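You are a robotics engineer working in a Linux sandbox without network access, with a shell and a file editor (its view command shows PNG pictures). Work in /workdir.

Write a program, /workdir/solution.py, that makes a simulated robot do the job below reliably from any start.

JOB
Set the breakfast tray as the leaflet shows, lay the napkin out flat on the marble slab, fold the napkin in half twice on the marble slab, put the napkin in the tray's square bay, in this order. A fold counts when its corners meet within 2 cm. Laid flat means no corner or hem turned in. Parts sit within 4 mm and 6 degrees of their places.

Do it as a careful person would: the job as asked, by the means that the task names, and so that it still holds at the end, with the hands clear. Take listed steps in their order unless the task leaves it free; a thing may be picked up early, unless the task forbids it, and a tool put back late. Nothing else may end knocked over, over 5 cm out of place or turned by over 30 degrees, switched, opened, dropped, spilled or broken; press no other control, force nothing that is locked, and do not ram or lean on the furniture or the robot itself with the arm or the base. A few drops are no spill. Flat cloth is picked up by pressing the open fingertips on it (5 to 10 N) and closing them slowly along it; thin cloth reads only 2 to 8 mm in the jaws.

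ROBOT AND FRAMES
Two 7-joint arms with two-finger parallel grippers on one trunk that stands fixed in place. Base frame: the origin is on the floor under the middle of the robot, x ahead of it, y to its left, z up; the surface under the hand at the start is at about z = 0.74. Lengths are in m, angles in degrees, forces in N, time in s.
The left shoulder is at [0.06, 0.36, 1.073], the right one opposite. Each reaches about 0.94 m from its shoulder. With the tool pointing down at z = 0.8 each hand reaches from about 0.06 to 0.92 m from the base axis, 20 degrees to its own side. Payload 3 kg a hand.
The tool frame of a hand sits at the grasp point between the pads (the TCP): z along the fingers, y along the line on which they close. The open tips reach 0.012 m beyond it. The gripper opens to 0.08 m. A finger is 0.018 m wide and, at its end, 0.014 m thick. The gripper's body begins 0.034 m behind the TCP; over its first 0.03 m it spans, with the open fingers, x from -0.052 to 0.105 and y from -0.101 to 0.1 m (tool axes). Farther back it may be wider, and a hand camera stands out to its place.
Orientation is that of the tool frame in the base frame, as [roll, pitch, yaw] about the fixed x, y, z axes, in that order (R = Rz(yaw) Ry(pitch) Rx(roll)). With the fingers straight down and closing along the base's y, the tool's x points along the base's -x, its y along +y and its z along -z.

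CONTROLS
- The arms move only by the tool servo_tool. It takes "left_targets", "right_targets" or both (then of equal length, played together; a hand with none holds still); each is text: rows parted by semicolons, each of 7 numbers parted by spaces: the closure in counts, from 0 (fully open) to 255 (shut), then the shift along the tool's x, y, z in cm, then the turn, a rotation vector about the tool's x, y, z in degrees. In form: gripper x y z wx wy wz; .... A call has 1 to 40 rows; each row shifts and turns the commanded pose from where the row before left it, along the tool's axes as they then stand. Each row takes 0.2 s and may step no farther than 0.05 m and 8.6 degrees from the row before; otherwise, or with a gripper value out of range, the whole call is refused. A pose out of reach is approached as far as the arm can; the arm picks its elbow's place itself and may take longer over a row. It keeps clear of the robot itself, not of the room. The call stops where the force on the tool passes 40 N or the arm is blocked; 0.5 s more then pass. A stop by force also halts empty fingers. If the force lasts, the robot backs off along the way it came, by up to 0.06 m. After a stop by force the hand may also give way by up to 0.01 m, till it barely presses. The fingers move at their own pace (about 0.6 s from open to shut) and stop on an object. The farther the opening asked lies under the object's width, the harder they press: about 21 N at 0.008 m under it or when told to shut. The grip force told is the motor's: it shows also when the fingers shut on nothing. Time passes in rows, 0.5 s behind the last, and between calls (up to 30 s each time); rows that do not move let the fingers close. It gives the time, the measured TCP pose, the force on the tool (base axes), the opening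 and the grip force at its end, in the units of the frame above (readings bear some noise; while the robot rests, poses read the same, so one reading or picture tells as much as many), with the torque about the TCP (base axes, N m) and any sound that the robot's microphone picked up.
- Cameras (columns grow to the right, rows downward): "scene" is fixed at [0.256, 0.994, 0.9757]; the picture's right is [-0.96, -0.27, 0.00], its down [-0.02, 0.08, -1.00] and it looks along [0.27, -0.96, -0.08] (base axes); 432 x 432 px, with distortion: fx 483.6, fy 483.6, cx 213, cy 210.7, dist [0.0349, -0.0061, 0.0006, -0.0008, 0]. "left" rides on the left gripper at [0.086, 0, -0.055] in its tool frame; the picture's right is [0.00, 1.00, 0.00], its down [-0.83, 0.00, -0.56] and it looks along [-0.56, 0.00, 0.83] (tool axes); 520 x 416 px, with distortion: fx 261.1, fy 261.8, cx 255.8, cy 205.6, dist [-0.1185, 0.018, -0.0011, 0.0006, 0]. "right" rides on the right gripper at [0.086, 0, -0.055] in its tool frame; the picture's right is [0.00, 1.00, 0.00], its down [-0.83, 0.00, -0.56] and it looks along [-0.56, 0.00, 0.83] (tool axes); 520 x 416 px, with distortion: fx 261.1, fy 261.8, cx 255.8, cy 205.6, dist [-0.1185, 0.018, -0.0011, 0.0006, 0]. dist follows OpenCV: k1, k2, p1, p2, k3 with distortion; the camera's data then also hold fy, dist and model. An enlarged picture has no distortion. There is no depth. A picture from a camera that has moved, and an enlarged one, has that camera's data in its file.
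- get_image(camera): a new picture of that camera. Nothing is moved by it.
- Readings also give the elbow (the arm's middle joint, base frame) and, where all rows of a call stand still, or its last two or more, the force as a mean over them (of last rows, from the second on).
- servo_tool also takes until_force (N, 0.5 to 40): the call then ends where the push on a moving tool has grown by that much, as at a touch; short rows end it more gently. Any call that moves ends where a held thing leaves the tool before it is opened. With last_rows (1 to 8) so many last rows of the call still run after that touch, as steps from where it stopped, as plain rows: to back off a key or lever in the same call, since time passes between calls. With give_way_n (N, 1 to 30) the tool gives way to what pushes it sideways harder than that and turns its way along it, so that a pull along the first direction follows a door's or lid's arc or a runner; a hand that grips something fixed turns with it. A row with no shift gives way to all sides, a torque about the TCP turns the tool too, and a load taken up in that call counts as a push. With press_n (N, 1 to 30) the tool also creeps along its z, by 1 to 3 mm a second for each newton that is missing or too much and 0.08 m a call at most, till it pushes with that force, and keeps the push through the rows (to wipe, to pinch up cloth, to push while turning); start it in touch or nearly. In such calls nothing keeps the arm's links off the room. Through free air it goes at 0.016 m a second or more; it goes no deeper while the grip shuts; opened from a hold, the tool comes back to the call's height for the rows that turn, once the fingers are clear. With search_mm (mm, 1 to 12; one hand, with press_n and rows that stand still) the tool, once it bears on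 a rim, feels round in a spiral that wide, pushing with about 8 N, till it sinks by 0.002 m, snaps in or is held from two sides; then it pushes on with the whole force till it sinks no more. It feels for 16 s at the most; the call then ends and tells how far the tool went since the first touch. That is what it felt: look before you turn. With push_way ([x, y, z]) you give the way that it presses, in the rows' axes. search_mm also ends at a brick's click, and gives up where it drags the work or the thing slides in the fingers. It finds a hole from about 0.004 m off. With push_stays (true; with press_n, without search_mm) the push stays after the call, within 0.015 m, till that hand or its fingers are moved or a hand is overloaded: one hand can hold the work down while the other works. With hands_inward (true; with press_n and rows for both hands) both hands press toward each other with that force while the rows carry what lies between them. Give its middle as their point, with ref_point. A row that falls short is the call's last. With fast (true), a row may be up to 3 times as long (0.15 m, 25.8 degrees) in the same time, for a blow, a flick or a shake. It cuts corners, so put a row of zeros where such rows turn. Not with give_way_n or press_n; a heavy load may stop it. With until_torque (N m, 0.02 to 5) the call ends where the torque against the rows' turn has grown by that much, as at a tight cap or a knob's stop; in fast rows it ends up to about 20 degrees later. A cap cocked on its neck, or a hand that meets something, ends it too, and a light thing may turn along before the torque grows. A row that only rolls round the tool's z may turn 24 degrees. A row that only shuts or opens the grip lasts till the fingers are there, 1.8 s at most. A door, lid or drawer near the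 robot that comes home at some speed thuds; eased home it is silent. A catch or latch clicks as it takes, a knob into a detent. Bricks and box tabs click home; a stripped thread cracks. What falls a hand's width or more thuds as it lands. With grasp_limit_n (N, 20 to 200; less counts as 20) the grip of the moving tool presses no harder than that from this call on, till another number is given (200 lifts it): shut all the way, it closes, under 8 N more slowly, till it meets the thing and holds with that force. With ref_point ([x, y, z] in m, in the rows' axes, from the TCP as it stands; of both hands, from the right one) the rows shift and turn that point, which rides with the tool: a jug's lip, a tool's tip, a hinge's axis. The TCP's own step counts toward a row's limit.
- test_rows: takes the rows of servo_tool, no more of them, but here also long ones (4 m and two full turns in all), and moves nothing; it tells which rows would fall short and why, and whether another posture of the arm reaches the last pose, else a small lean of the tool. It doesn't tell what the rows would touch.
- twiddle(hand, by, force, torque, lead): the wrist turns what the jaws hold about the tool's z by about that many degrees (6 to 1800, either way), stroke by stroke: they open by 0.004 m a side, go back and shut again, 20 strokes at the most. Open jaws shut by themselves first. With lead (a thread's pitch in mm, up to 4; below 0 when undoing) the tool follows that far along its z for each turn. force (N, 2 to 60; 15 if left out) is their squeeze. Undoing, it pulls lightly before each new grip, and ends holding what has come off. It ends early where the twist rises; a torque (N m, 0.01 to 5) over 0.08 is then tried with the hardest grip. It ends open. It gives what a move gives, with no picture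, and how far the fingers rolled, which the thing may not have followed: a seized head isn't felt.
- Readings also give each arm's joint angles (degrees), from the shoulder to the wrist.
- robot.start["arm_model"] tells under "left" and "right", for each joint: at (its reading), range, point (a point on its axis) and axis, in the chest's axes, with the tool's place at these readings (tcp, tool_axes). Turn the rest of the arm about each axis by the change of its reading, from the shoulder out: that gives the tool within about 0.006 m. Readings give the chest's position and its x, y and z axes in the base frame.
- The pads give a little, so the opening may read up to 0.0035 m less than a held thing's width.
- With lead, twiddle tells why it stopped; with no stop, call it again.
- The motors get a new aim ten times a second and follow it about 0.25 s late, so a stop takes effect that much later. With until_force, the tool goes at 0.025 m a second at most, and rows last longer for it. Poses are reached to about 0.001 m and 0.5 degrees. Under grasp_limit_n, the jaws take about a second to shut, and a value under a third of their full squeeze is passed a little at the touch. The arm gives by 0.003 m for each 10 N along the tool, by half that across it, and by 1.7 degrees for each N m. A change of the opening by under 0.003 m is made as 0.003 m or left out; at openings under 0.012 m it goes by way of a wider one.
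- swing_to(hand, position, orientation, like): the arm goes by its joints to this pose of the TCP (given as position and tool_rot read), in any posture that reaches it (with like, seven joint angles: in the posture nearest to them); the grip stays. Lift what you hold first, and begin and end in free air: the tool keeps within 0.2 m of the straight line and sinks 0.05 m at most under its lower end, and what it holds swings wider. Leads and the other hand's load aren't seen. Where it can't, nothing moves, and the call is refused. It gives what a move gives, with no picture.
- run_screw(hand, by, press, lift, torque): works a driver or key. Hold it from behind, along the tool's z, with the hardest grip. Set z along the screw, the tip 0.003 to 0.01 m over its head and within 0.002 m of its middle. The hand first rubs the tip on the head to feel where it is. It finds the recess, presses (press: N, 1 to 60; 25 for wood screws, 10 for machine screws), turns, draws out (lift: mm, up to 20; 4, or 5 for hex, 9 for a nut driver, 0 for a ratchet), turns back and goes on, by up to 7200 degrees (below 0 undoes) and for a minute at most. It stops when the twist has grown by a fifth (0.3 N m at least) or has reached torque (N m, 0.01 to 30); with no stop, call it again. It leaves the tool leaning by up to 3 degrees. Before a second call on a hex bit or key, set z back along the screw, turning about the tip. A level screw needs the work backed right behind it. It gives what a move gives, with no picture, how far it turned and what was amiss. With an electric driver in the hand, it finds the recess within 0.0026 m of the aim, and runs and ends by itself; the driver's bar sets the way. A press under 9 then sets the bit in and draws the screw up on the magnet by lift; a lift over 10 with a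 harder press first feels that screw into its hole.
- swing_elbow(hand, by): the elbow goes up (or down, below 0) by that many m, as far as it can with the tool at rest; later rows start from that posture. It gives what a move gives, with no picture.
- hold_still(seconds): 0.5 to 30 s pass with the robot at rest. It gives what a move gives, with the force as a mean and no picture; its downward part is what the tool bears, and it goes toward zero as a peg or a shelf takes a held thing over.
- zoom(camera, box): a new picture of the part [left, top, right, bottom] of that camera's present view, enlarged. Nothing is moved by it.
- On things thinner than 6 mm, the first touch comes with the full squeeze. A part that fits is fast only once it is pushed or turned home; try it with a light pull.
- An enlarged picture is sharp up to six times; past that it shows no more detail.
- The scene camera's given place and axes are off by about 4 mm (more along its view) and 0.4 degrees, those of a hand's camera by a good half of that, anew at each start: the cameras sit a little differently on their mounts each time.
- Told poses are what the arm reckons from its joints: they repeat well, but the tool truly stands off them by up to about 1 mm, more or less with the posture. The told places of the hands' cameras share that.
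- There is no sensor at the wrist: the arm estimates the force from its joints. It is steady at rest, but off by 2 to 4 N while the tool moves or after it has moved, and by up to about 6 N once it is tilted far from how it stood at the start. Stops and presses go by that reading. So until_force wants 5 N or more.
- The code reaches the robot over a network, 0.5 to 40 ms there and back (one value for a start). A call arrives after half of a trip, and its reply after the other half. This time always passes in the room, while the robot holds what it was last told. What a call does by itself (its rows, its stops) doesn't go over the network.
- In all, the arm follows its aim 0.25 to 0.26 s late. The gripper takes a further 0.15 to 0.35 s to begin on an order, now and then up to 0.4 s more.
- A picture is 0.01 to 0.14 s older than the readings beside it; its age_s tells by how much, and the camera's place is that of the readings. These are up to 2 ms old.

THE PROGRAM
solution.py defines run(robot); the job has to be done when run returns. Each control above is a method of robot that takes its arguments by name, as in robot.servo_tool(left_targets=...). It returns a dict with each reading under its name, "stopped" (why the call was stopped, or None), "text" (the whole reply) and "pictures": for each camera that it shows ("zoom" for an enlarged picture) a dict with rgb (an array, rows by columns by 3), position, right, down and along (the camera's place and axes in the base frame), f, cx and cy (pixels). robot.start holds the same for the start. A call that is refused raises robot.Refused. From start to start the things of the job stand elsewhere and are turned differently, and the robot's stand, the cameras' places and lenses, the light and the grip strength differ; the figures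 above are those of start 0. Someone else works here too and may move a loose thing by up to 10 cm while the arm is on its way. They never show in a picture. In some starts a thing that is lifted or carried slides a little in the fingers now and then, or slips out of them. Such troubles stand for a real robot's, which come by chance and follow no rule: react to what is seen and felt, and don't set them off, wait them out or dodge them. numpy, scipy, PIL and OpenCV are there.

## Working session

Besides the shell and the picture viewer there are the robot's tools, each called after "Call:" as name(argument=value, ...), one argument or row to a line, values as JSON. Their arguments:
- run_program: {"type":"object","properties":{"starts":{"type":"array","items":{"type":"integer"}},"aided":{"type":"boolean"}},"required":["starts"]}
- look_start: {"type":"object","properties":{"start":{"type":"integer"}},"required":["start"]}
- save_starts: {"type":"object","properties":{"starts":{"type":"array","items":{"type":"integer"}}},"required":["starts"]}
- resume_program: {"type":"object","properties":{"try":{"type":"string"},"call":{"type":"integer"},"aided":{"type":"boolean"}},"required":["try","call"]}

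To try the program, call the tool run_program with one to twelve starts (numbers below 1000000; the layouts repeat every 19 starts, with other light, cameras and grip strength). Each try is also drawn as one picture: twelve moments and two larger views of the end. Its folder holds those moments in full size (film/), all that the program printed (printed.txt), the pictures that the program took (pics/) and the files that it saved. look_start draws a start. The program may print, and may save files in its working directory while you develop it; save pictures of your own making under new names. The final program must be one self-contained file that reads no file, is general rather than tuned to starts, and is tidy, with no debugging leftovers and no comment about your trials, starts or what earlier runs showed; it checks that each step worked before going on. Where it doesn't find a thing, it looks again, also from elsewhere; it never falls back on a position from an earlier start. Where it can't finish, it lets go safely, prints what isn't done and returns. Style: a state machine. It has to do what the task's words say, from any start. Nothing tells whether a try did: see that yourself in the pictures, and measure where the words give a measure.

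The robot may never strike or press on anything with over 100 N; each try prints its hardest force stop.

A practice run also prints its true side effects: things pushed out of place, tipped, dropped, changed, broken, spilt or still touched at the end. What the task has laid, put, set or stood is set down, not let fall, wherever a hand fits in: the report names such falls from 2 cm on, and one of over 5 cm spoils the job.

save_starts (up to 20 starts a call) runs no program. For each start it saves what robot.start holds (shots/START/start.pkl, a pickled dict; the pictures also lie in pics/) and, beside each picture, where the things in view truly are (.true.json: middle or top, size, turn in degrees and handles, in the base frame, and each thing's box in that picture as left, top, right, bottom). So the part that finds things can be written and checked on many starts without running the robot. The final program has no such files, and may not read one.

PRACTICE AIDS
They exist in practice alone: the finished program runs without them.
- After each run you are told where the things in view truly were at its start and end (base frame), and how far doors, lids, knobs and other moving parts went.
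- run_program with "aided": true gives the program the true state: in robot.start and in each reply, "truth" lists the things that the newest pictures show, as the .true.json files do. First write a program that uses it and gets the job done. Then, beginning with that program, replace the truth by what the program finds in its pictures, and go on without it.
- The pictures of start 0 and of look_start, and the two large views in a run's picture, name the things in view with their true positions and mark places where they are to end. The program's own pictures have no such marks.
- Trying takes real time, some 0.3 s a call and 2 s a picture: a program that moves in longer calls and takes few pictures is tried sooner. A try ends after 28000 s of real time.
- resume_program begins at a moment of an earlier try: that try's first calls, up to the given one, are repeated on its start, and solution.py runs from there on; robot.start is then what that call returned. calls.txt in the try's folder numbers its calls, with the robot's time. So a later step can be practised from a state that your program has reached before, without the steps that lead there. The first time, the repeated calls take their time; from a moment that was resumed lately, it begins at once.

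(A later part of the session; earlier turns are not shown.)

```bash
cd /workdir; cat src/30_parts.py src/40_room.py
```

```text
# ---------------------------------------------------------------- finding the round parts

Find = collections.namedtuple("Find", "foot axis score")


class Shape:
    """A round part: its profile (radius, height), rims and ring of holes in mm, and its colour against the marble."""

    CORE = 0.85

    def __init__(self, profile, rims, tint, tint_spread, holes=0.0):
        self.profile, self.rims = np.array(profile) / 1000, np.reshape(rims, (-1, 2)) / 1000
        self.radius, self.height = self.profile.max(0)
        self.holes = holes / 1000
        self.tint, self.tint_spread = np.array(tint), np.array(tint_spread)
        self.skin = np.concatenate([lift(r * unit(np.arange(0, 360, 5)), z) for r, z in self.profile])
        self.outlines = np.array([self._outline(slant) for slant in range(0, 181, 2)])

    def radius_at(self, height):
        return np.interp(height, self.profile[:, 1], self.profile[:, 0])

    def body(self, foot, axis):
        """The points of the part's skin as it stands at that foot, along that axis."""
        across = np.cross(axis, [0.6, 0.8, 0.3])
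        across /= norm(across)
        return foot + self.skin[::3] @ np.array([across, np.cross(axis, across), axis])

    def _outline(self, slant):
        """Points and outward normals of the edges that show from this far off the part's axis."""
        s, c = np.sin(np.radians(slant)), np.cos(np.radians(slant))
        plane = np.array([[0, 1, 0], [-c, 0, s]])
        offsets = self.skin - [0, 0, self.height / 2]
        flat = offsets @ plane.T / (0.13 - offsets @ [s, 0, c])[:, None]
        first = cv2.convexHull(flat.astype(np.float32), returnPoints=False)[:, 0]
        second = np.roll(first, -1)
        middle = (self.skin[first] + self.skin[second]) / 2
        on_skin = norm(middle[:, :2]) < self.radius_at(middle[:, 2]) + 0.001
        run = np.append(0, np.cumsum(norm(flat[second] - flat[first]) * on_skin + 1e-12))
        at = np.interp(np.linspace(0, run[-1], 48, endpoint=False) + run[-1] / 96, run, np.arange(len(run)))
        a, b, share = first[at.astype(int)], second[at.astype(int)], (at % 1)[:, None]
        points = [self.skin[a] + share * (self.skin[b] - self.skin[a])]
        normals = [unit(bearing(flat[b] - flat[a]) - 90) @ plane]
        for r, z in self.rims:
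            outward = lift(unit(np.arange(0, 360, 20)), 0.0)
            points.append(r * outward + [0, 0, z])
            normals.append(outward)
        return np.concatenate(points), np.concatenate(normals)

    def edges(self, view, feet, axis):
        """The edge points and normals of the part at each of these places, as the view has them."""
        sight = view.position - feet - axis * self.height / 2
        rise = np.sum(sight * axis, -1, keepdims=True)
        toward = sight - rise * axis + 1e-9
        slant = np.degrees(np.arctan2(norm(toward), rise[:, 0]))
        toward /= norm(toward)[:, None]
        frames = np.stack([toward, np.cross(axis, toward), np.broadcast_to(axis, toward.shape)], 1)
        table = self.outlines[np.round(slant / 2).astype(int)] @ frames[:, None]
        return table[:, 0] + feet[:, None], table[:, 1]

    def colour_match(self, view, points, normals, feet, axis):
        """How well the colours within the outline suit the part, from 0 to 1."""
        core = (feet + axis * self.height * self.CORE)[:, None]
        inside, seen = view.tones_at(core + (points[:, :48:4] - core) * np.tile([0.3, 0.6, 0.85], 4)[:, None])
        around = view.tones_at(points[:, :48:4] + 0.006 * normals[:, :48:4])[0]
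        tone = np.sum(inside * seen[..., None], 1) / np.maximum(seen.sum(1), 1)[:, None]
        tone[:, 2] -= np.median(around[..., 2], 1)
        return 1 / (1 + (norm((tone - self.tint) / self.tint_spread) / 2.2) ** 4)

    def score(self, views, feet, axis, reach, coloured=True, sharp=False):
        """How well the part at each of these places agrees with the views, from 0 to 1."""
        total, weight = np.zeros(len(feet)), np.zeros(len(feet))
        for view in views:
            points, normals = self.edges(view, feet, axis)
            contrast, seen = view.contrast(points, normals, reach, sharp)
            if coloured:
                contrast, seen = contrast[:, :48], seen[:, :48]
            share = np.mean(contrast * seen, 1)
            total += share * self.colour_match(view, points, normals, feet, axis) if coloured else share
            weight += seen.mean(1)
        return total / np.maximum(weight, 0.7)

    def likely(self, views, places, rise, most):
        """The places over which some view shows about the part's colour, at that height."""
        misfit = np.full(len(places), np.inf)
        ring, core = lift(unit(np.arange(0, 360, 90)), 0.0), (places + UP * rise)[:, None]
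        for view in views:
            inside, seen = view.tones_at(core + ring * self.radius * 0.6)
            around = view.tones_at(core + ring * (self.radius + 0.012))[0]
            tone = inside.mean(1) - np.median(around, 1) * [0, 0, 1]
            off = norm((tone - self.tint) / self.tint_spread)
            misfit = np.minimum(misfit, np.where(seen.all(1), off, np.inf))
        return places[np.argsort(misfit)[:most]]

    def refine(self, views, foot, axis=UP, steps=(0.001, 0.0004, 0.00015)):
        """The place near this one, on the same level, at which the edges fit best."""
        for step in steps:
            feet = foot + lift(make_grid((-3, -3), (3, 3), 1).reshape(-1, 2) * step, 0.0)
            foot = feet[self.score(views, feet, axis, max(0.0007, 1.5 * step), coloured=False).argmax()]
        return foot

    def hole_match(self, view, feet):
        """How plainly the six dark holes show in the top of the upright part at each place, from 0 to 1."""
        rings = lift(self.holes * np.array([1, 0.4, 1.5])[:, None, None] * unit(np.arange(0, 360, 10)), self.height)
        shade = view.tones_at(feet[:, None, None] + rings)[0][..., 2].reshape(-1, 3, 6, 6)
        plain = np.concatenate([np.roll(shade[:, 0], 3, 2), shade[:, 1], shade[:, 2]], 1)
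        depth = np.max(np.sort(plain, 1)[:, 1] - np.sort(shade[:, 0], 1)[:, -2], 1)
        return np.tanh(np.maximum(depth, 0) / 0.08)

    def find_close(self, view, foot):
        """Where a close view shows the upright part, within a centimetre of this place, and how well."""
        feet = foot + lift(make_grid((-0.01, -0.01), (0.01, 0.01), 0.0008).reshape(-1, 2), 0.0)
        if self.holes:
            scores = self.hole_match(view, feet)
            if scores.max() > 0.65:
                return feet[scores.argmax()], scores.max()
        foot = self.refine([view], feet[self.score([view], feet, UP, 0.0015, coloured=False).argmax()])
        return foot, self.score([view], foot[None], UP, 0.0012, coloured=False)[0]

    def find(self, views, places):
        """The foot and axis of the upright part at the best of these places, and its score."""
        feet = self.likely(views, places, self.height * self.CORE, 1200)
        foot = self.refine(views, feet[self.score(views, feet, UP, 0.003, sharp=True).argmax()])
        return Find(foot, UP, self.score(views, foot[None], UP, 0.002, sharp=True)[0])

    def rated(self, views, foot, axis):
        """The part at this one place, with a score that does not mind a patterned ground but wants a closed outline."""
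        total, weight = 0.0, 0.0
        for view in views:
            points, normals = self.edges(view, foot[None], axis)
            contrast, seen = (values[0, :48] for values in view.contrast(points, normals, 0.002))
            if seen.mean() > 0.6:
                weakest = ndimage.uniform_filter1d(np.where(seen, contrast, 0.6), 9, mode="wrap").min()
                total += (contrast[seen].mean() + weakest) / 2 * self.colour_match(view, points, normals, foot[None], axis)[0]
                weight += 1
        return Find(foot, axis, total / max(weight, 2))


class Fallen(Shape):
    """The same part on its side, where its flank may show another colour.

    A lie is the place of its middle, the heading from its foot to its top, and the slope of that line.
    """

    CORE = 0.5

    def __init__(self, shape, *flank):
        vars(self).update(vars(shape))
        self.tint, self.tint_spread = np.array(flank or (shape.tint, 1.3 * shape.tint_spread))
        self.top_yellow = shape.tint[1] if flank else None

    def foot_and_axis(self, lies):
        level, rise = np.moveaxis(unit(lies[..., 4]), -1, 0)
        axis = lift(level[..., None] * unit(lies[..., 3]), rise)
        return lies[..., :3] - axis * self.height / 2, axis

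    def settle(self, views, lie, spread):
        """The lie, about that far from the given one at the most, in which the edges fit best."""
        chance = np.random.default_rng(0)
        for step in np.geomspace(spread, 0.0004, 9):
            lies = lie + chance.normal(size=(300, 5)) * step * [1, 1, 1, 2500, 1500]
            lies[:, 2] = np.maximum(lies[:, 2], TABLE + self.radius_at(self.height / 2) - 0.002)
            scores = self.score(views, *self.foot_and_axis(lies), max(0.001, 0.8 * step), coloured=False)
            lie = lies[np.argsort(0.001 * np.abs(lies[:, 4]) - scores)[:12]].mean(0)
        return lie

    def find(self, views, places):
        """The foot and axis of the lying part at the best of these places, or on the cloth over it, and its score."""
        places = np.concatenate([places[::3], places[::6] + 0.016 * UP])
        middles = self.likely(views, places, self.radius, 14000) + UP * self.radius
        lies = np.array([[*middle, heading, 0] for middle in middles for heading in range(0, 180, 30)])
        scores = np.concatenate([self.score(views, *self.foot_and_axis(some), 0.0035) for some in np.array_split(lies, 8)])
        finds = []
        while len(finds) < 6 and scores.max() > 0:
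            lie = lies[scores.argmax()]
            scores[norm(lies[:, :2] - lie[:2]) < 0.04] = 0
            finds.append(self.rated(views, *self.foot_and_axis(self.settle(views, lie, 0.004))))
        return max(finds, key=lambda find: find.score, default=Find(places[0], UP, 0.0))

    def top_sign(self, views, foot, axis):
        """Above zero where the end face is as yellow as this part's top, below zero where it is as dull as its foot."""
        top = foot + axis * self.height
        facing = max(views, key=lambda view: (view.position - top) @ axis)
        if self.top_yellow is None or (facing.position - top) @ axis < 0.04:
            return 0.0
        return facing.tones_at(top[None])[0][0, 1] - self.top_yellow + 0.13

    def right_way_round(self, views, foot, axis):
        """The foot and axis of the part that lies about so, or end for end, as close views show it."""
        finds = []
        for way in (axis, -axis):
            lie = np.array([*(foot + axis * self.height / 2), bearing(way), np.degrees(np.arcsin(way[2]))])
            place = self.foot_and_axis(self.settle(views, lie, 0.005))
            edges = self.score(views, place[0][None], place[1], 0.0012, coloured=False)[0]
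            finds.append(Find(*place, edges + 0.3 * self.top_sign(views, *place)))
        print("  lying", *[(f.foot, f.axis, round(f.score, 3)) for f in finds])  #dev
        return max(finds, key=lambda find: find.score)[:2]


CUP = [(19.8, 0), (20.5, 3), (20.7, 8), (12, 20), (19, 27), (24.3, 45), (23.5, 46)]
EGG = [(6, 0), (12, 3), (17, 9), (20.2, 16), (21.2, 23), (20.5, 32), (17.5, 41), (12, 49), (7.5, 52.5), (2, 54)]
POT = [(20, 0), (22.1, 2.5), (21.9, 35), (20.5, 41), (20.5, 51), (19.8, 52)]
SHAKER = [(13.7, 0), (15, 2), (14.8, 45), (13.9, 53.6), (9.9, 58)]
SHAPES = {
    "egg cup": Shape(CUP, [(20.4, 46)], (0.25, 1.1, -0.5), (0.07, 0.3, 0.5)),
    "egg": Shape(EGG, [], (0.25, 0.26, 0.0), (0.035, 0.04, 0.4)),
    "honey pot": Shape(POT, [], (0.19, 0.8, -0.2), (0.08, 0.16, 0.4)),
    "beaker": Shape([(22, 0), (22.7, 1.5), (27.1, 65.5), (26, 66)], [(23.6, 66)], (-0.42, -0.4, -1.1), (0.15, 0.12, 0.6)),
    "butter pot": Shape([(15, 0), (16.3, 2), (16.8, 28)], [(13.4, 28)], (0.04, 0.44, -0.2), (0.05, 0.1, 0.3)),
    "salt shaker": Shape(SHAKER, [], (0.02, 0.02, 0.3), (0.04, 0.05, 0.3), holes=5.0),
    "pepper shaker": Shape(SHAKER, [], (0.07, 0.04, -0.65), (0.06, 0.07, 0.3)),
    "egg rest": Shape([(27, 0), (27, 18)], [(20, 18)], (0.21, 0.34, -0.45), (0.06, 0.08, 0.35)),
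}
FLANKS = {"honey pot": ((0.22, 0.5, -0.35), (0.07, 0.15, 0.4)), "butter pot": ((-0.2, 0.31, -0.3), (0.1, 0.12, 0.4))}
FALLEN = {name: Fallen(shape, *FLANKS.get(name, ())) for name, shape in SHAPES.items() if name != "egg rest"}
# ---------------------------------------------------------------- the room and the way through it

def box_skin(x, y, z, gap=0.011):
    ticks = [np.linspace(*side, int(abs(side[1] - side[0]) / gap) + 2) for side in (x, y, z)]
    points = np.stack(np.meshgrid(*ticks, indexing="ij"), -1)
    inner = np.zeros(points.shape[:3], bool)
    inner[1:-1, 1:-1, 1:-1] = True
    return points[~inner]


PALM = np.concatenate([box_skin((-0.027, 0.027), (-0.102, 0.102), (-0.065, -0.034), 0.008),
                       box_skin((-0.033, 0.033), (-0.102, 0.102), (-0.11, -0.065)),
                       box_skin((-0.053, -0.027), (-0.018, 0.018), (-0.085, -0.046), 0.008),
                       box_skin((0.075, 0.112), (-0.015, 0.015), (-0.09, -0.05), 0.008),
                       box_skin((0.03, 0.075), (-0.006, 0.006), (-0.1, -0.068)),
                       box_skin((-0.055, 0.055), (-0.095, 0.095), (-0.16, -0.11), 0.02),
                       box_skin((-0.06, 0.06), (-0.06, 0.06), (-0.28, -0.16), 0.02)])


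def hand_points(opening):
    """The skin of a hand in its tool frame."""
    finger = np.concatenate([box_skin((-0.009, 0.009), (0, 0.015), (-0.01, TIP), 0.008),
                             box_skin((-0.011, 0.011), (0, 0.022), (-0.023, -0.01), 0.008),
                             box_skin((-0.012, 0.012), (0, 0.028), (-0.034, -0.023), 0.008)]) + [0, opening / 2, 0]
    return np.concatenate([PALM, finger, finger * [1, -1, 1]])


def arm_strain(hand, p):
    """Zero where the arm is at ease in this pose; it grows as the arm is stretched or folded, to 1 at its limit."""
    stretch = norm(p[:3] - 0.21 * axes(p)[:, 2] - lift(SHOULDER[hand], 1.073))
    folded = norm(p[:2] - 0.3 * axes(p)[:2, 2] - SHOULDER[hand])
    return max((stretch - 0.72) / 0.08, (0.38 - folded) / 0.13, 0.0)


class Room:
    """Where the things stand, and the heights that a hand has to stay above."""

    CELL = 0.0025
    LOW, HIGH = np.array([0.1, -0.9]), np.array([1.15, 0.9])
    MARGINS = (0.003, 0.006, 0.01, 0.015, 0.022)
    WALL = 0.393

    def __init__(self):
        self.slab = self.tray = self.leaflet = None
        self.parts = {}
        self.napkin, self.napkin_height = np.zeros((0, 2)), 0.055
        self.busy_hand = np.zeros((0, 3))
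        self.grid = make_grid(self.LOW, self.HIGH, self.CELL)
        self.relief = {}

    def on_slab(self, x=0.0, y=0.0):
        return to_world(self.slab, [x, y])

    def cells(self, points):
        index = np.round((points[..., :2] - self.LOW) / self.CELL).astype(int)
        return tuple(np.clip(index[..., i], 0, self.grid.shape[i] - 1) for i in (0, 1))

    def under_leaflet(self, points, margin=0.0):
        x, y = np.moveaxis(to_frame(self.leaflet, points[..., :2]), -1, 0)
        return (x > -margin) & (x < LEAFLET_DEPTH + margin) & (np.abs(y) < LEAFLET_WIDTH / 2 + margin)

    def chart(self, without=()):
        """Draws the heights anew, leaving out the named things."""
        top = np.full(self.grid.shape[:2], TABLE, np.float32)

        def raise_to(where, z):
            np.maximum(top, np.where(where, z, 0), out=top)

        x, y = np.moveaxis(to_frame(self.slab, self.grid), -1, 0)
        beside = (y > 0.475) | (y < -0.49)
        raise_to(beside & (x > -0.2), TABLE + 0.075)
        raise_to(beside & (x > 0.1), np.minimum(TABLE + (x - 0.1) * 1.88, 1.01))
        x, y = np.moveaxis(to_frame(self.leaflet, self.grid), -1, 0)
        raise_to(self.under_leaflet(self.grid), TABLE + np.minimum(x / LEAFLET_RISE[0], LEAFLET_FACE) * LEAFLET_RISE[2])
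        x, y = np.abs(np.moveaxis(to_frame(self.tray, self.grid), -1, 0))
        on_tray = (x < TRAY[0] / 2) & (y < TRAY[1] / 2)
        in_bay = np.abs(to_frame(self.tray, self.grid) - BAY).max(-1) < BAY_SIDE / 2
        raise_to(on_tray, np.where(in_bay, TRAY_FLOOR, DECK))
        raise_to(on_tray & (x > TRAY[0] / 2 - 0.01) & (y < 0.042), 0.773)
        if "napkin" not in without:
            cloth = np.zeros(top.shape, np.uint8)
            cloth[self.cells(self.napkin)] = 1
            raise_to(cv2.dilate(cloth, np.ones((3, 3))) > 0, TABLE + self.napkin_height)
        hand = np.zeros_like(top)
        np.maximum.at(hand, self.cells(self.busy_hand), self.busy_hand[:, 2])
        raise_to(True, cv2.morphologyEx(hand, cv2.MORPH_CLOSE, np.ones((9, 9))))
        for name, (foot, axis) in self.parts.items():
            if name not in without:
                shape = SHAPES[name]
                along = np.linspace(0, shape.height, 12)
                for h, r in zip(along, shape.radius_at(along)):
                    centre = foot + axis * h
                    patch = tuple(slice(max(i - 13, 0), i + 14) for i in self.cells(centre))
                    disc = norm(self.grid[patch] - centre[:2]) < r + 0.001
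                    top[patch] = np.maximum(top[patch], disc * (centre[2] + r * norm(axis[:2])))
        for margin in self.MARGINS:
            size = 2 * round(margin / self.CELL) + 1
            self.relief[margin] = cv2.dilate(top, cv2.getStructuringElement(cv2.MORPH_ELLIPSE, (size, size)))

    def headroom(self, p, skin, margin):
        """How far a hand's skin at this pose is above whatever lies within that margin of it."""
        points = p[:3] + skin @ axes(p).T
        return np.min(points[:, 2] - self.relief[margin][self.cells(points)])

    def off_wall(self, p, skin):
        return self.slab[0] + self.WALL - p[0] - np.max(skin @ axes(p)[0])

    def clearance(self, p, skin):
        """The widest of the margins that the hand keeps at this pose."""
        return next((m for m in self.MARGINS[::-1]
                     if self.off_wall(p, skin) > m and self.headroom(p, skin, m) > min(m, 0.004)), 0.0)

    def routes(self, start, goal, skin, floor):
        """Ways from one pose to another that skim over everything, the lowest and shortest first."""
        middle = (start + goal) / 2
        vias = [[]] + [[np.append(self.on_slab(x, y), middle[2:])] for x in (-0.17, -0.08, 0.0, 0.08)
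                       for y in to_frame(self.slab, middle[:2])[1] + np.array([-0.1, 0.0, 0.1])]
        vias += [[np.append(middle[:2], start[2:])], [np.append(middle[:2], goal[2:])]]
        found = []
        for via in vias:
            track = [start]
            for a, b in zip([start, *via], [*via, goal]):
                n = int(max(norm((b - a)[:2]) / 0.023, norm((b - a)[3:]) / 7)) + 1
                track += list(np.linspace(a, b, n + 1)[1:])
            track = np.array(track)
            gaps = [self.off_wall(p, skin) for p in track]
            if min(gaps) < min(0.015, gaps[0], gaps[-1]) - 0.001:
                continue
            need = np.array([p[2] - self.headroom(p, skin, 0.022) + 0.011 for p in track])
            need = ndimage.maximum_filter1d(np.maximum(need, floor) + np.clip(need - floor, 0, 0.007), 3)
            run = np.append(0, np.cumsum(norm(np.diff(track[:, :2], axis=0)) + 1e-4))
            need[[0, -1]] = np.maximum(need[[0, -1]], [start[2], goal[2]])
            track[:, 2] = np.max(need - 0.8 * np.abs(run - run[:, None]), 1)
            if floor > TABLE + 0.11:
                track[:, 2] = np.maximum(track[:, 2], np.linspace(start[2], goal[2], len(track)))
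            cost = np.sum(track[:, 2] - floor + 0.012)
            found.append((cost, [track[0], *track, track[-1], goal] if track[0, 2] > start[2] + 0.004 else [*track[1:], goal]))
        return [path for _, path in sorted(found, key=lambda item: item[0])]


class Cell:
    """The arms in the room: moves that keep clear of things, and looks at them."""

    CRUISE = TABLE + 0.13

    def __init__(self, robot):
        self.arms, self.room = Arms(robot), Room()

    @staticmethod
    def parking(hand):
        return pose((0.42, 0.56 * SIDE[hand]), 1.07, 0)

    def travel(self, hand, goal, skin=None, floor=CRUISE, first_try=True):
        """Takes a hand to the goal over everything charted. False where the arm has no way there."""
        arms = self.arms
        if not wrist_allows(hand, goal):
            return False
        if skin is None:
            skin = hand_points(max(arms.opening(hand), OPEN * (1 - arms.closure[hand] / 255)))
        for path in self.room.routes(arms.aim[hand], goal, skin, floor)[:4]:
            stride, highest = max(3, len(path) // 10), np.argmax([p[2] for p in path])
            if arms.reaches({hand: path[highest % stride:-1:stride] + [goal]}):
                stopped = arms.move(hand, *path, step=0.03, settle=2)
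                if stopped and not (stopped == FELL_SHORT and first_try):
                    raise Trouble(f"the {hand} hand was stopped on its way ({stopped})")
                arms.raise_elbow(hand)
                return not stopped or self.travel(hand, goal, skin, floor, first_try=False)
        return False

    def park(self, hand):
        """Takes the hand out of the way and the arm to its usual posture."""
        arms, goal = self.arms, self.parking(hand)
        if norm((arms.aim[hand] - goal)[:3]) > 0.02:
            self.room.chart()
            if not self.travel(hand, goal):
                x, y, z, yaw = arms.aim[hand][:4]
                arms.move(hand, at_height(arms.aim[hand], max(z, TABLE + 0.1)), pose((max(x, 0.4), y), 1.05, yaw))
                arms.swing(hand, goal)
            elif arms.twist(hand) > 30:
                arms.swing(hand, goal)

    @contextlib.contextmanager
    def keeping_off(self, hand):
        """Charts that hand for as long as the other one works beside it."""
        p = self.arms.aim[hand]
        self.room.busy_hand = p[:3] + hand_points(0) @ axes(p).T
        self.room.chart()
        try:
            yield
        finally:
            self.room.busy_hand = np.zeros((0, 3))
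            self.room.chart()

    def view(self, hand, target, distance, yaw, slant):
        """A picture of the target from about that direction, or None where the arm cannot get there."""
        self.park(OTHER[hand])
        self.arms.set_opening(hand, OPEN)
        for nearer, flatter, turn in ((1, 0, 0), (1, 12, 0), (0.85, 20, 0), (0.85, 12, 25), (0.85, 12, -25)):
            p = viewpoint(target, distance * nearer, yaw + turn, slant + flatter)
            if self.room.clearance(p, hand_points(OPEN)) > 0.02 and self.travel(hand, p):
                return self.arms.look(hand)
        return None

    def views(self, hand, *spots):
        """Pictures of slab places, each given as x, y, distance, yaw and slant."""
        views = [self.view(hand, self.room.on_slab(x, y), *way) for x, y, *way in spots]
        return [view for view in views if view]
```

```bash
cd /workdir; cat src/50_tray.py
```

```text
# ---------------------------------------------------------------- setting the tray

ORDER = ("egg cup", "egg", "honey pot", "beaker", "butter pot", "salt shaker", "pepper shaker")
GRIP_HEIGHT = {"egg cup": 0.04, "egg": 0.032, "honey pot": 0.039, "beaker": 0.052, "butter pot": 0.029,
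               "salt shaker": 0.044, "pepper shaker": 0.044}
CUP_FLOOR = 0.028
ON_REST = 0.005
FOUND, SURE = 0.2, 0.33
PLAINLY_UPRIGHT = {"egg cup": 0.72, "pepper shaker": 0.54}
Plan = collections.namedtuple("Plan", "hand take opening put target")


class TraySetter:
    """Finds the parts, hands them across the slab where need be and seats them in the tray."""

    SURVEYS = (("left", (-0.08, 0.32, 0.36, 0, 26), (0.16, 0.33, 0.36, 0, 30), (0.0, 0.33, 0.38, 65, 28)),
               ("left", (0.2, 0.33, 0.26, 25, 35), (0.0, 0.33, 0.28, -70, 30), (-0.14, 0.3, 0.26, -110, 30),
                (-0.04, 0.05, 0.36, -30, 28)),
               ("right", (-0.04, 0.0, 0.38, 20, 28), (0.0, -0.3, 0.34, 0, 28), (0.08, -0.2, 0.3, 50, 30)))

    def __init__(self, cell):
        self.cell, self.arms, self.room = cell, cell.arms, cell.room
        self.seated = []
        self.doubted, self.inspected = set(), set()
        self.mishaps, self.not_at = collections.Counter(), collections.defaultdict(list)
        self.held = None

    def seat_of(self, name):
        if name == "egg":
            return self.seat_of("egg cup") + UP * CUP_FLOOR
        return lift(to_world(self.room.tray, WELLS[name][:2]), TRAY_FLOOR)

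    # looking

    def places(self, name):
        """The places at which the part may stand."""
        room = self.room
        spots = to_world(room.slab, make_grid((-0.22, -0.48), (0.38, 0.5), 0.003)).reshape(-1, 2)
        spots = spots[~room.under_leaflet(spots)]
        for other, (foot, _) in room.parts.items():
            if other != name and {name, other} != {"egg", "egg rest"}:
                spots = spots[norm(spots - foot[:2]) > SHAPES[other].radius + SHAPES[name].radius - 0.008]
        for spot in self.not_at[name]:
            spots = spots[norm(spots - spot[:2]) > 0.03]
        on_tray = np.all(np.abs(to_frame(room.tray, spots)) < TRAY / 2, -1)
        feet = lift(spots, np.where(on_tray, TRAY_FLOOR, TABLE))
        if name == "egg" and "egg rest" in room.parts:
            feet[norm(spots - room.parts["egg rest"][0][:2]) < 0.01, 2] = TABLE + ON_REST
        return feet

    @staticmethod
    def best_guess(name, views, places):
        """The part at the best of these places, standing or lying, whichever the views bear out more."""
        standing = SHAPES[name].rated(views, *SHAPES[name].find(views, places)[:2])
        lying = FALLEN[name].find(views, places)
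        print("  fallen", name, *[(f.foot, f.axis, round(f.score, 2)) for f in (standing, lying)])  #dev
        return max(standing, lying, key=lambda find: find.score)

    def survey(self):
        """Finds every part that is not yet seated, looking on from elsewhere while one is missing or in doubt.

        Those that have not plainly shown upright by then may have fallen over, and want a closer look.
        """
        room, views = self.room, []
        wanted = [name for name in SHAPES if name not in self.seated]
        for hand, *spots in self.SURVEYS:
            room.chart()
            views += self.cell.views(hand, *spots)
            for name in wanted:
                room.parts.pop(name, None)
            found = {name: SHAPES[name].find(views, self.places(name)) for name in wanted}
            doubtful = set(wanted) & set(ORDER)
            while found:
                name = max(found, key=lambda n: found[n].score)
                foot, _, score = found.pop(name)
                print("  survey", name, foot, round(score, 2))  #dev
                if score > (SURE if name in self.doubted else FOUND):
                    doubtful.discard(name)
                if score > (0.13 if name == "egg rest" else FOUND):
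                    room.parts[name] = (foot, UP)
                    found.update({other: SHAPES[other].find(views, self.places(other)) for other in found
                                  if norm(found[other].foot - foot) < SHAPES[other].radius + SHAPES[name].radius})
            if not doubtful:
                break
        self.doubted = doubtful
        if doubtful: n = next(COUNT); [keep(f"sv{n}_{i}", view) for i, view in enumerate(views)]; print("  sv", n)  #dev
        for name in sorted(doubtful):
            foot, axis, score = self.best_guess(name, views, self.places(name))
            if score > 0.25:
                room.parts[name] = (foot, axis)

    def may_have_fallen(self, name):
        return name in self.room.parts and (name in self.doubted or self.mishaps[name] > 1)

    def trust(self, name):
        """Notes that the part is known to stand upright."""
        self.doubted.discard(name)
        self.inspected.add(name)
        self.mishaps[name] = 0

    def fit_tray(self, views, shift, turn, held=()):
        """Finds the tray anew, and takes the seated parts along with it."""
        room = self.room
        bodies = [SHAPES[name].body(*room.parts[name]) for name in self.seated] if shift < 0.01 else []
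        edges = tray_edges(0.003 if shift < 0.01 else 0.008, self.seated)
        views = [view.behind([*bodies, *held]) for view in views]
        frame, score = fit_outline(views, edges, room.tray, shift, turn, 0.0002, rivals=7 * (shift > 0.01))
        showing = outline_score(views, edges, frame[None], 0.0015)[1][0]
        print("  tray", frame, round(score, 2), round(showing, 2))  #dev
        if score < 0.45 * showing or not views:
            raise Trouble("the tray is not where it was")
        room.tray = room.tray + (frame - room.tray) * showing ** 2
        for name in self.seated:
            room.parts[name] = (self.seat_of(name), UP)

    def follow_tray(self, view, held):
        """Makes sure of the tray's place from over a seat. Where it has been moved, it is found again before all else."""
        try:
            self.fit_tray([view], 0.006, 1, [held])
        except Trouble:
            self.fit_tray([view], 0.11, 15, [held])
            raise

    def find_tray(self):
        """Finds the tray from above, and from aside where that does not show it."""
        views = []
        x, y = to_frame(self.room.slab, self.room.tray[:2])
        for way in ((0.36, 0, 15), (0.4, -40, 25)):
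            self.room.chart()
            views += self.cell.views("right", (x + 0.04, y, *way))
            with contextlib.suppress(Trouble):
                return self.fit_tray(views, 0.11, 15)
        raise Trouble("the tray is nowhere to be seen")

    def check_tray(self):
        """Looks the tray over and keeps as seated only those parts that stand in their seats."""
        self.find_tray()
        self.room.chart()
        x, y = to_frame(self.room.slab, to_world(self.room.tray, (0.1, 0)))
        doubtful = list(self.seated)
        for way in ((0.24, 0, 28), (0.24, 70, 20), (0.24, -50, 25)):
            for view in self.cell.views("right", (x, y, *way)) if doubtful else ():
                self.fit_tray([view], 0.006, 1)
                doubtful = [name for name in doubtful if not self.confirm(name, view, 0.52)]
        if "egg" in self.seated and "egg" not in doubtful:
            doubtful = [name for name in doubtful if name != "egg cup"]
        self.seated = [name for name in self.seated if name not in doubtful]

    @staticmethod
    def in_hand(name, view, grip, margin=0.12):
        """The foot and axis of the held part in the tool frame: as they were, unless the view shows it slid."""
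        shape, tool, best = SHAPES[name], view.tool, np.zeros(3)

        def fit(trials, reach):
            pivots = Rotation.from_rotvec(np.outer(trials[:, 2], [0, 1, 0]), degrees=True)
            feet, ups = pivots.apply(grip[0]) + trials[:, [0, 2, 1]] * [1, 0, 1], pivots.apply(grip[1])
            return shape.score([view], tool[:3] + feet @ axes(tool).T, ups @ axes(tool).T, reach, False), feet, ups

        unmoved = fit(frames_around(best, (0.001, 0.002, 0), (0.0005, 0.0005, 1)), 0.0006)[0].max()
        best[1] = 0.009
        for step, span in ((0.0024, 5), (0.0012, 3), (0.0006, 3)):
            steps = step * np.array([1, 1, 2000])
            trials = frames_around(best, span * steps, steps)
            scores, feet, ups = fit(trials, step)
            pick = np.argmax(scores - 8 * norm(trials[:, :2]) - 0.003 * np.abs(trials[:, 2]))
            best = trials[pick]
        print("  in hand", name, best * [1000, 1000, 1], round(scores[pick], 2), round(unmoved, 2))  #dev
        return (feet[pick], ups[pick]) if scores[pick] > unmoved + margin else grip

    # planning

    def stances(self, hand, name, foot, pitch, opening, lean=0):
        """The poses in which the hand can hold the part at that place, with their worth, the best first.

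        With a lean along its closing line, the hand also stands off that way, to get into a corner.
        """
        skin, found = hand_points(opening), []
        for yaw in range(-210, 211, 15):
            aside = np.sign(lean) * unit(yaw + 90)
            centre = foot[:2] + aside * (opening / 2 - SHAPES[name].radius - 0.004)
            p = pose(centre, foot[2] + GRIP_HEIGHT[name], yaw, pitch, abs(lean) * aside)
            strain = arm_strain(hand, p)
            clearance = self.room.clearance(p, skin) if wrist_allows(hand, p) and strain < 1 else 0
            if clearance:
                twist = abs(yaw - bearing(p[:2] - SHOULDER[hand]) + 20 * SIDE[hand])
                found.append((np.log(clearance / 0.022) - twist / 300 - (abs(pitch) + 2 * abs(lean)) / 40 - 1.2 * strain, p))
        return sorted(found, key=lambda item: -item[0])

    def plan(self, hand, name, targets, least=-9.0, cramped=False):
        """How the hand can take the part and set it down at one of the targets, or None."""
        foot, width = self.room.parts[name][0], 2 * SHAPES[name].radius
        self.room.chart(without=[name, "egg cup", "egg rest"] if name == "egg" else [name])
        opening, options = OPEN if cramped else width + 0.018, []
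        for pitch in (0, 12, 24, 36, -12, -24):
            takes = [stance for lean in ((-15, -7, 7, 15) if cramped else (0,))
                     for stance in self.stances(hand, name, foot, pitch, opening, lean)[:3]]
            for rank, target in enumerate(targets if takes else ()):
                for put_worth, put in self.stances(hand, name, target, pitch, width + 0.01)[:3]:
                    options += [(worth + put_worth - 0.1 * rank - abs(put[3] - take[3]) / 600,
                                 Plan(hand, take, opening, put, target)) for worth, take in takes]
        options = sorted((option for option in options if option[0] > least), key=lambda option: -option[0])
        if options:
            self.cell.park(OTHER[hand])
        for worth, plan in options[:16]:
            path = [shifted(plan.take, dz=0.1), plan.take, shifted(plan.take, dz=0.05), shifted(plan.put, dz=0.05), plan.put]
            if self.arms.reaches({hand: path}):
                print("  plan", hand, name, round(worth, 2), plan.take, plan.put, cramped)  #dev
                return plan
        return None

    def relay_spots(self, name, start):
        """Free places that both hands reach, the first of them near the part's way from there and off the table's edge."""
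        room = self.room
        room.chart(without=[name])
        spots = to_world(room.slab, make_grid((-0.17, -0.18), (0.12, 0.34), 0.02)).reshape(-1, 2)
        free = ndimage.distance_transform_edt(room.relief[0.003] <= TABLE + 0.001)[room.cells(spots)] * room.CELL
        spread = np.array([norm(spots - SHOULDER[hand]) for hand in HANDS])
        cost = 12 * np.maximum(0.075 - free, 0) + 6 * np.maximum(np.abs(spread - 0.54) - 0.14, 0).sum(0)
        cost += 0.5 * (norm(spots - start[:2]) + norm(spots - room.tray[:2])) + 2 * np.maximum(room.slab[0] - 0.09 - spots[:, 0], 0)
        chosen = []
        for i in np.argsort(cost):
            if free[i] > SHAPES[name].radius + 0.015 and all(norm(spots[i] - c[:2]) > 0.05 for c in chosen):
                chosen.append(lift(spots[i], TABLE))
        return chosen[:4]

    # handling

    def holds(self, hand, name):
        return -0.013 < self.arms.opening(hand) - 2 * SHAPES[name].radius < 0.004

    def take(self, name, plan):
        """Grips the part where a close look shows it. Gives its foot and axis in the tool frame."""
        arms, shape, hand, take = self.arms, SHAPES[name], plan.hand, plan.take
        foot = self.room.parts[name][0]
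        self.room.chart()
        arms.set_opening(hand, plan.opening)
        hover = at_height(take, foot[2] + shape.height + 0.04)
        if not self.cell.travel(hand, hover):
            raise Trouble(f"the {hand} hand has no way to the {name}")
        view = arms.look(hand)
        keep(f"hover{next(COUNT)}_{name}", view)  #dev
        seen, score = shape.find_close(view, foot)
        print("  hover", name, seen, (seen - foot) * 1000, round(score, 2))  #dev
        if score < (0.5 if name in self.inspected else PLAINLY_UPRIGHT.get(name, 0.6)):
            self.mishaps[name] += 1
            raise Trouble(f"the {name} is not where it was")
        take = shifted(take, *(seen - foot))
        if arms.move(hand, at_height(take, hover[2]), take, step=0.006, settle=1, until_force=8):
            raise Trouble(f"the fingers met something on their way down to the {name}")
        arms.home_in(hand, take)
        view = arms.look(hand)
        keep(f"down{next(COUNT)}_{name}", view)  #dev
        score = shape.score([view], shape.refine([view], seen)[None], UP, 0.0012, coloured=False)[0]
        print("  down", name, (shape.refine([view], seen) - seen) * 1000, round(score, 2))  #dev
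        if score < 0.35:
            raise Trouble(f"the {name} is not between the fingers")
        return self.close_on(hand, name, seen, UP)

    @staticmethod
    def grip_at(p, foot, axis):
        """The foot and axis of a part in the frame of a tool that has closed on it at this pose."""
        return (foot - p[:3]) @ axes(p) * [1, 0, 1], axis @ axes(p)

    def close_on(self, hand, name, foot, axis):
        arms = self.arms
        arms.grip([hand], 2 * SHAPES[name].radius - 0.014, grasp_limit_n=20 if name == "egg" else 200)
        print("  grip", arms.opening(hand), arms.reading[hand + "_gripper_force"])  #dev
        if not self.holds(hand, name):
            raise Trouble(f"the fingers did not close on the {name}")
        del self.room.parts[name]
        self.inspected.discard(name)
        self.held = hand, name, self.grip_at(arms.measured(hand), foot, axis)
        return self.held[2]

    def carry(self, hand, name, grip, goal):
        """Carries the part low over the table, so that it could not fall far."""
        shape, (foot, axis) = SHAPES[name], grip
        skin = np.concatenate([hand_points(2 * shape.radius), shape.body(foot, axis), [foot]])
        self.room.chart()
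        if not self.cell.travel(hand, goal, skin, TABLE + GRIP_HEIGHT[name] + 0.011):
            raise Trouble(f"the {hand} hand has no way on with the {name}")
        if not self.holds(hand, name):
            raise Trouble(f"the {name} slipped out")

    @staticmethod
    def upright_at(put, grip, target):
        """The pose, near the planned one, that has the held part upright on the target."""
        foot, axis = grip
        p = pose(put, 0, put[3], np.degrees(np.arctan2(axis[0], -axis[2])))
        return shifted(p, *(target - p[:3] - axes(p) @ foot))

    def let_go(self, hand, name):
        arms = self.arms
        arms.grip([hand], 2 * SHAPES[name].radius + 0.01)
        self.held = None
        rise = SHAPES[name].height - GRIP_HEIGHT[name] + 0.04
        arms.move(hand, shifted(arms.aim[hand], dz=rise), step=0.015, settle=2)

    def lower(self, hand, goal):
        """Sets the held part down. Tells how far above the goal it came to rest."""
        arms = self.arms
        near = shifted(goal, dz=min(0.013, arms.aim[hand][2] - goal[2]))
        if not arms.move(hand, near, step=0.005, until_force=6):
            arms.move(hand, shifted(goal, dz=-0.002), step=0.002, until_force=5)
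        print("  lower", (arms.measured(hand) - goal) * [1000, 1000, 1000, 1, 1, 1], arms.force(hand), arms.reading["stopped"])  #dev
        return arms.measured(hand)[2] - goal[2]

    def put_down(self, hand, name, grip, put):
        """Sets the part down just as it is held at that pose."""
        self.carry(hand, name, grip, shifted(put, dz=0.012))
        self.lower(hand, put)
        self.let_go(hand, name)
        self.room.parts[name] = (put[:3] + axes(put) @ grip[0], axes(put) @ grip[1])

    def put_on_table(self, hand, name, grip, put, target):
        self.carry(hand, name, grip, self.upright_at(put, grip, target + 0.012 * UP))
        view = self.arms.look(hand)
        keep(f"held{next(COUNT)}_{name}", view)  #dev
        grip = self.in_hand(name, view, grip)
        self.lower(hand, self.upright_at(put, grip, target))
        self.let_go(hand, name)
        self.room.parts[name] = (target, UP)

    def put_in_seat(self, name, grip, put, offsets):
        """Lines the part up over its seat by eye and lowers it in. False where it stays on the rim."""
        arms, hand = self.arms, "right"
        above = UP * (0.026 if name == "egg" else 0.018)
        self.carry(hand, name, grip, self.upright_at(put, grip, self.seat_of(name) + above))
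        for offset in offsets:
            view = arms.look(hand)
            keep(f"seat{next(COUNT)}_{name}", view)  #dev
            if not self.holds(hand, name):
                raise Trouble(f"the {name} slipped out")
            grip = self.in_hand(name, view, grip, 0.2)
            self.follow_tray(view, view.tool[:3] + SHAPES[name].body(*grip) @ axes(view.tool).T)
            goal = self.upright_at(put, grip, self.seat_of(name) + lift(offset, 0))
            arms.home_in(hand, shifted(goal, *above), 0.0003)
            if self.lower(hand, goal) < 0.0045 and self.holds(hand, name):
                self.let_go(hand, name)
                return True
            arms.move(hand, shifted(goal, *above), step=0.01, settle=2)
        return False

    def put_aside(self):
        """Stands what a hand still holds on a free place nearby, or else lays it there as it is held."""
        hand, name, grip = self.held
        now, grip = self.arms.aim[hand], self.in_hand(name, self.arms.look(hand), grip)
        pitch = np.degrees(np.arctan2(grip[1][0], -grip[1][2]))
        spots, bay = self.relay_spots(name, now), lift(to_world(self.room.tray, BAY), TRAY_FLOOR)
        self.room.chart()
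        if hand == "right" and self.room.relief[0.022][self.room.cells(bay)] < DECK:
            spots.insert(0, bay)
        spots.sort(key=lambda spot: norm(spot - now[:3]))
        for spot in spots:
            for _, put in self.stances(hand, name, spot, pitch, OPEN)[:4]:
                if self.arms.reaches({hand: [shifted(put, dz=0.05), put]}):
                    return self.put_on_table(hand, name, grip, put, spot)
        underside = UP * (SHAPES[name].body(*grip) @ axes(now)[2]).min()
        for spot in spots:
            put = np.append(spot - underside, now[3:])
            if self.room.clearance(put, hand_points(OPEN)) and self.arms.reaches({hand: [shifted(put, dz=0.05), put]}):
                self.mishaps[name] += 2
                return self.put_down(hand, name, grip, put)
        raise Trouble(f"there is no place to put the {name} aside")

    def free_hands(self):
        if self.held and self.holds(*self.held[:2]):
            self.put_aside()
        elif self.held:
            self.mishaps[self.held[1]] += 2
        self.held = None

    def confirm(self, name, view, least=0.62):
        """Whether the view shows the part upright in its seat."""
        seat = self.seat_of(name)
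        others = [SHAPES[other].body(*self.room.parts[other]) for other in self.seated
                  if norm(self.seat_of(other)[:2] - view.position[:2]) < norm(seat[:2] - view.position[:2]) - 0.02]
        foot, score = SHAPES[name].find_close(view.behind(others, seat[2] + (0.019 if name == "egg" else 0.011)), seat)
        print("  confirm", name, (foot - seat) * 1000, round(score, 2))  #dev
        return norm(foot - seat) < 0.005 and score > least

    def seat(self, name, plan, offsets):
        if not self.put_in_seat(name, self.take(name, plan), plan.put, offsets):
            return False
        self.room.parts[name] = (self.seat_of(name), UP)
        self.seated.append(name)
        view = self.arms.look("right")
        keep(f"done{next(COUNT)}_{name}", view)  #dev
        if not self.confirm(name, view):
            raise Trouble(f"the {name} may not be seated")
        return True

    def set_part(self, name):
        """Brings the part to its seat. One that stays on the rim is stood aside and gripped afresh."""
        self.doubted.add(name)
        if name not in self.room.parts:
            raise Trouble(f"the {name} is nowhere to be seen")
        plan = self.plan("right", name, [self.seat_of(name)], least=-2.5)
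        foot = self.room.parts[name][0]
        if not plan:
            spots = self.relay_spots(name, foot)
            hand = "left" if to_frame(self.room.slab, foot)[1] > 0.05 else "right"
            relay = (self.plan(hand, name, spots, least=-3.2) or self.plan(hand, name, spots, cramped=True)
                     or self.plan(hand, name, spots))
            if relay:
                self.put_on_table(hand, name, self.take(name, relay), relay.put, relay.target)
        for offsets in (np.zeros((1, 2)), np.vstack([(0, 0), 0.0017 * unit(np.array([0, 180, 60, 240, 120, 300]))])):
            plan = plan or self.plan("right", name, [self.seat_of(name)])
            if not plan:
                raise Trouble(f"no hand can get at the {name}")
            if self.seat(name, plan, offsets):
                return self.doubted.discard(name)
            self.put_aside()
            plan = None
        raise Trouble(f"the {name} does not go into its seat")
```

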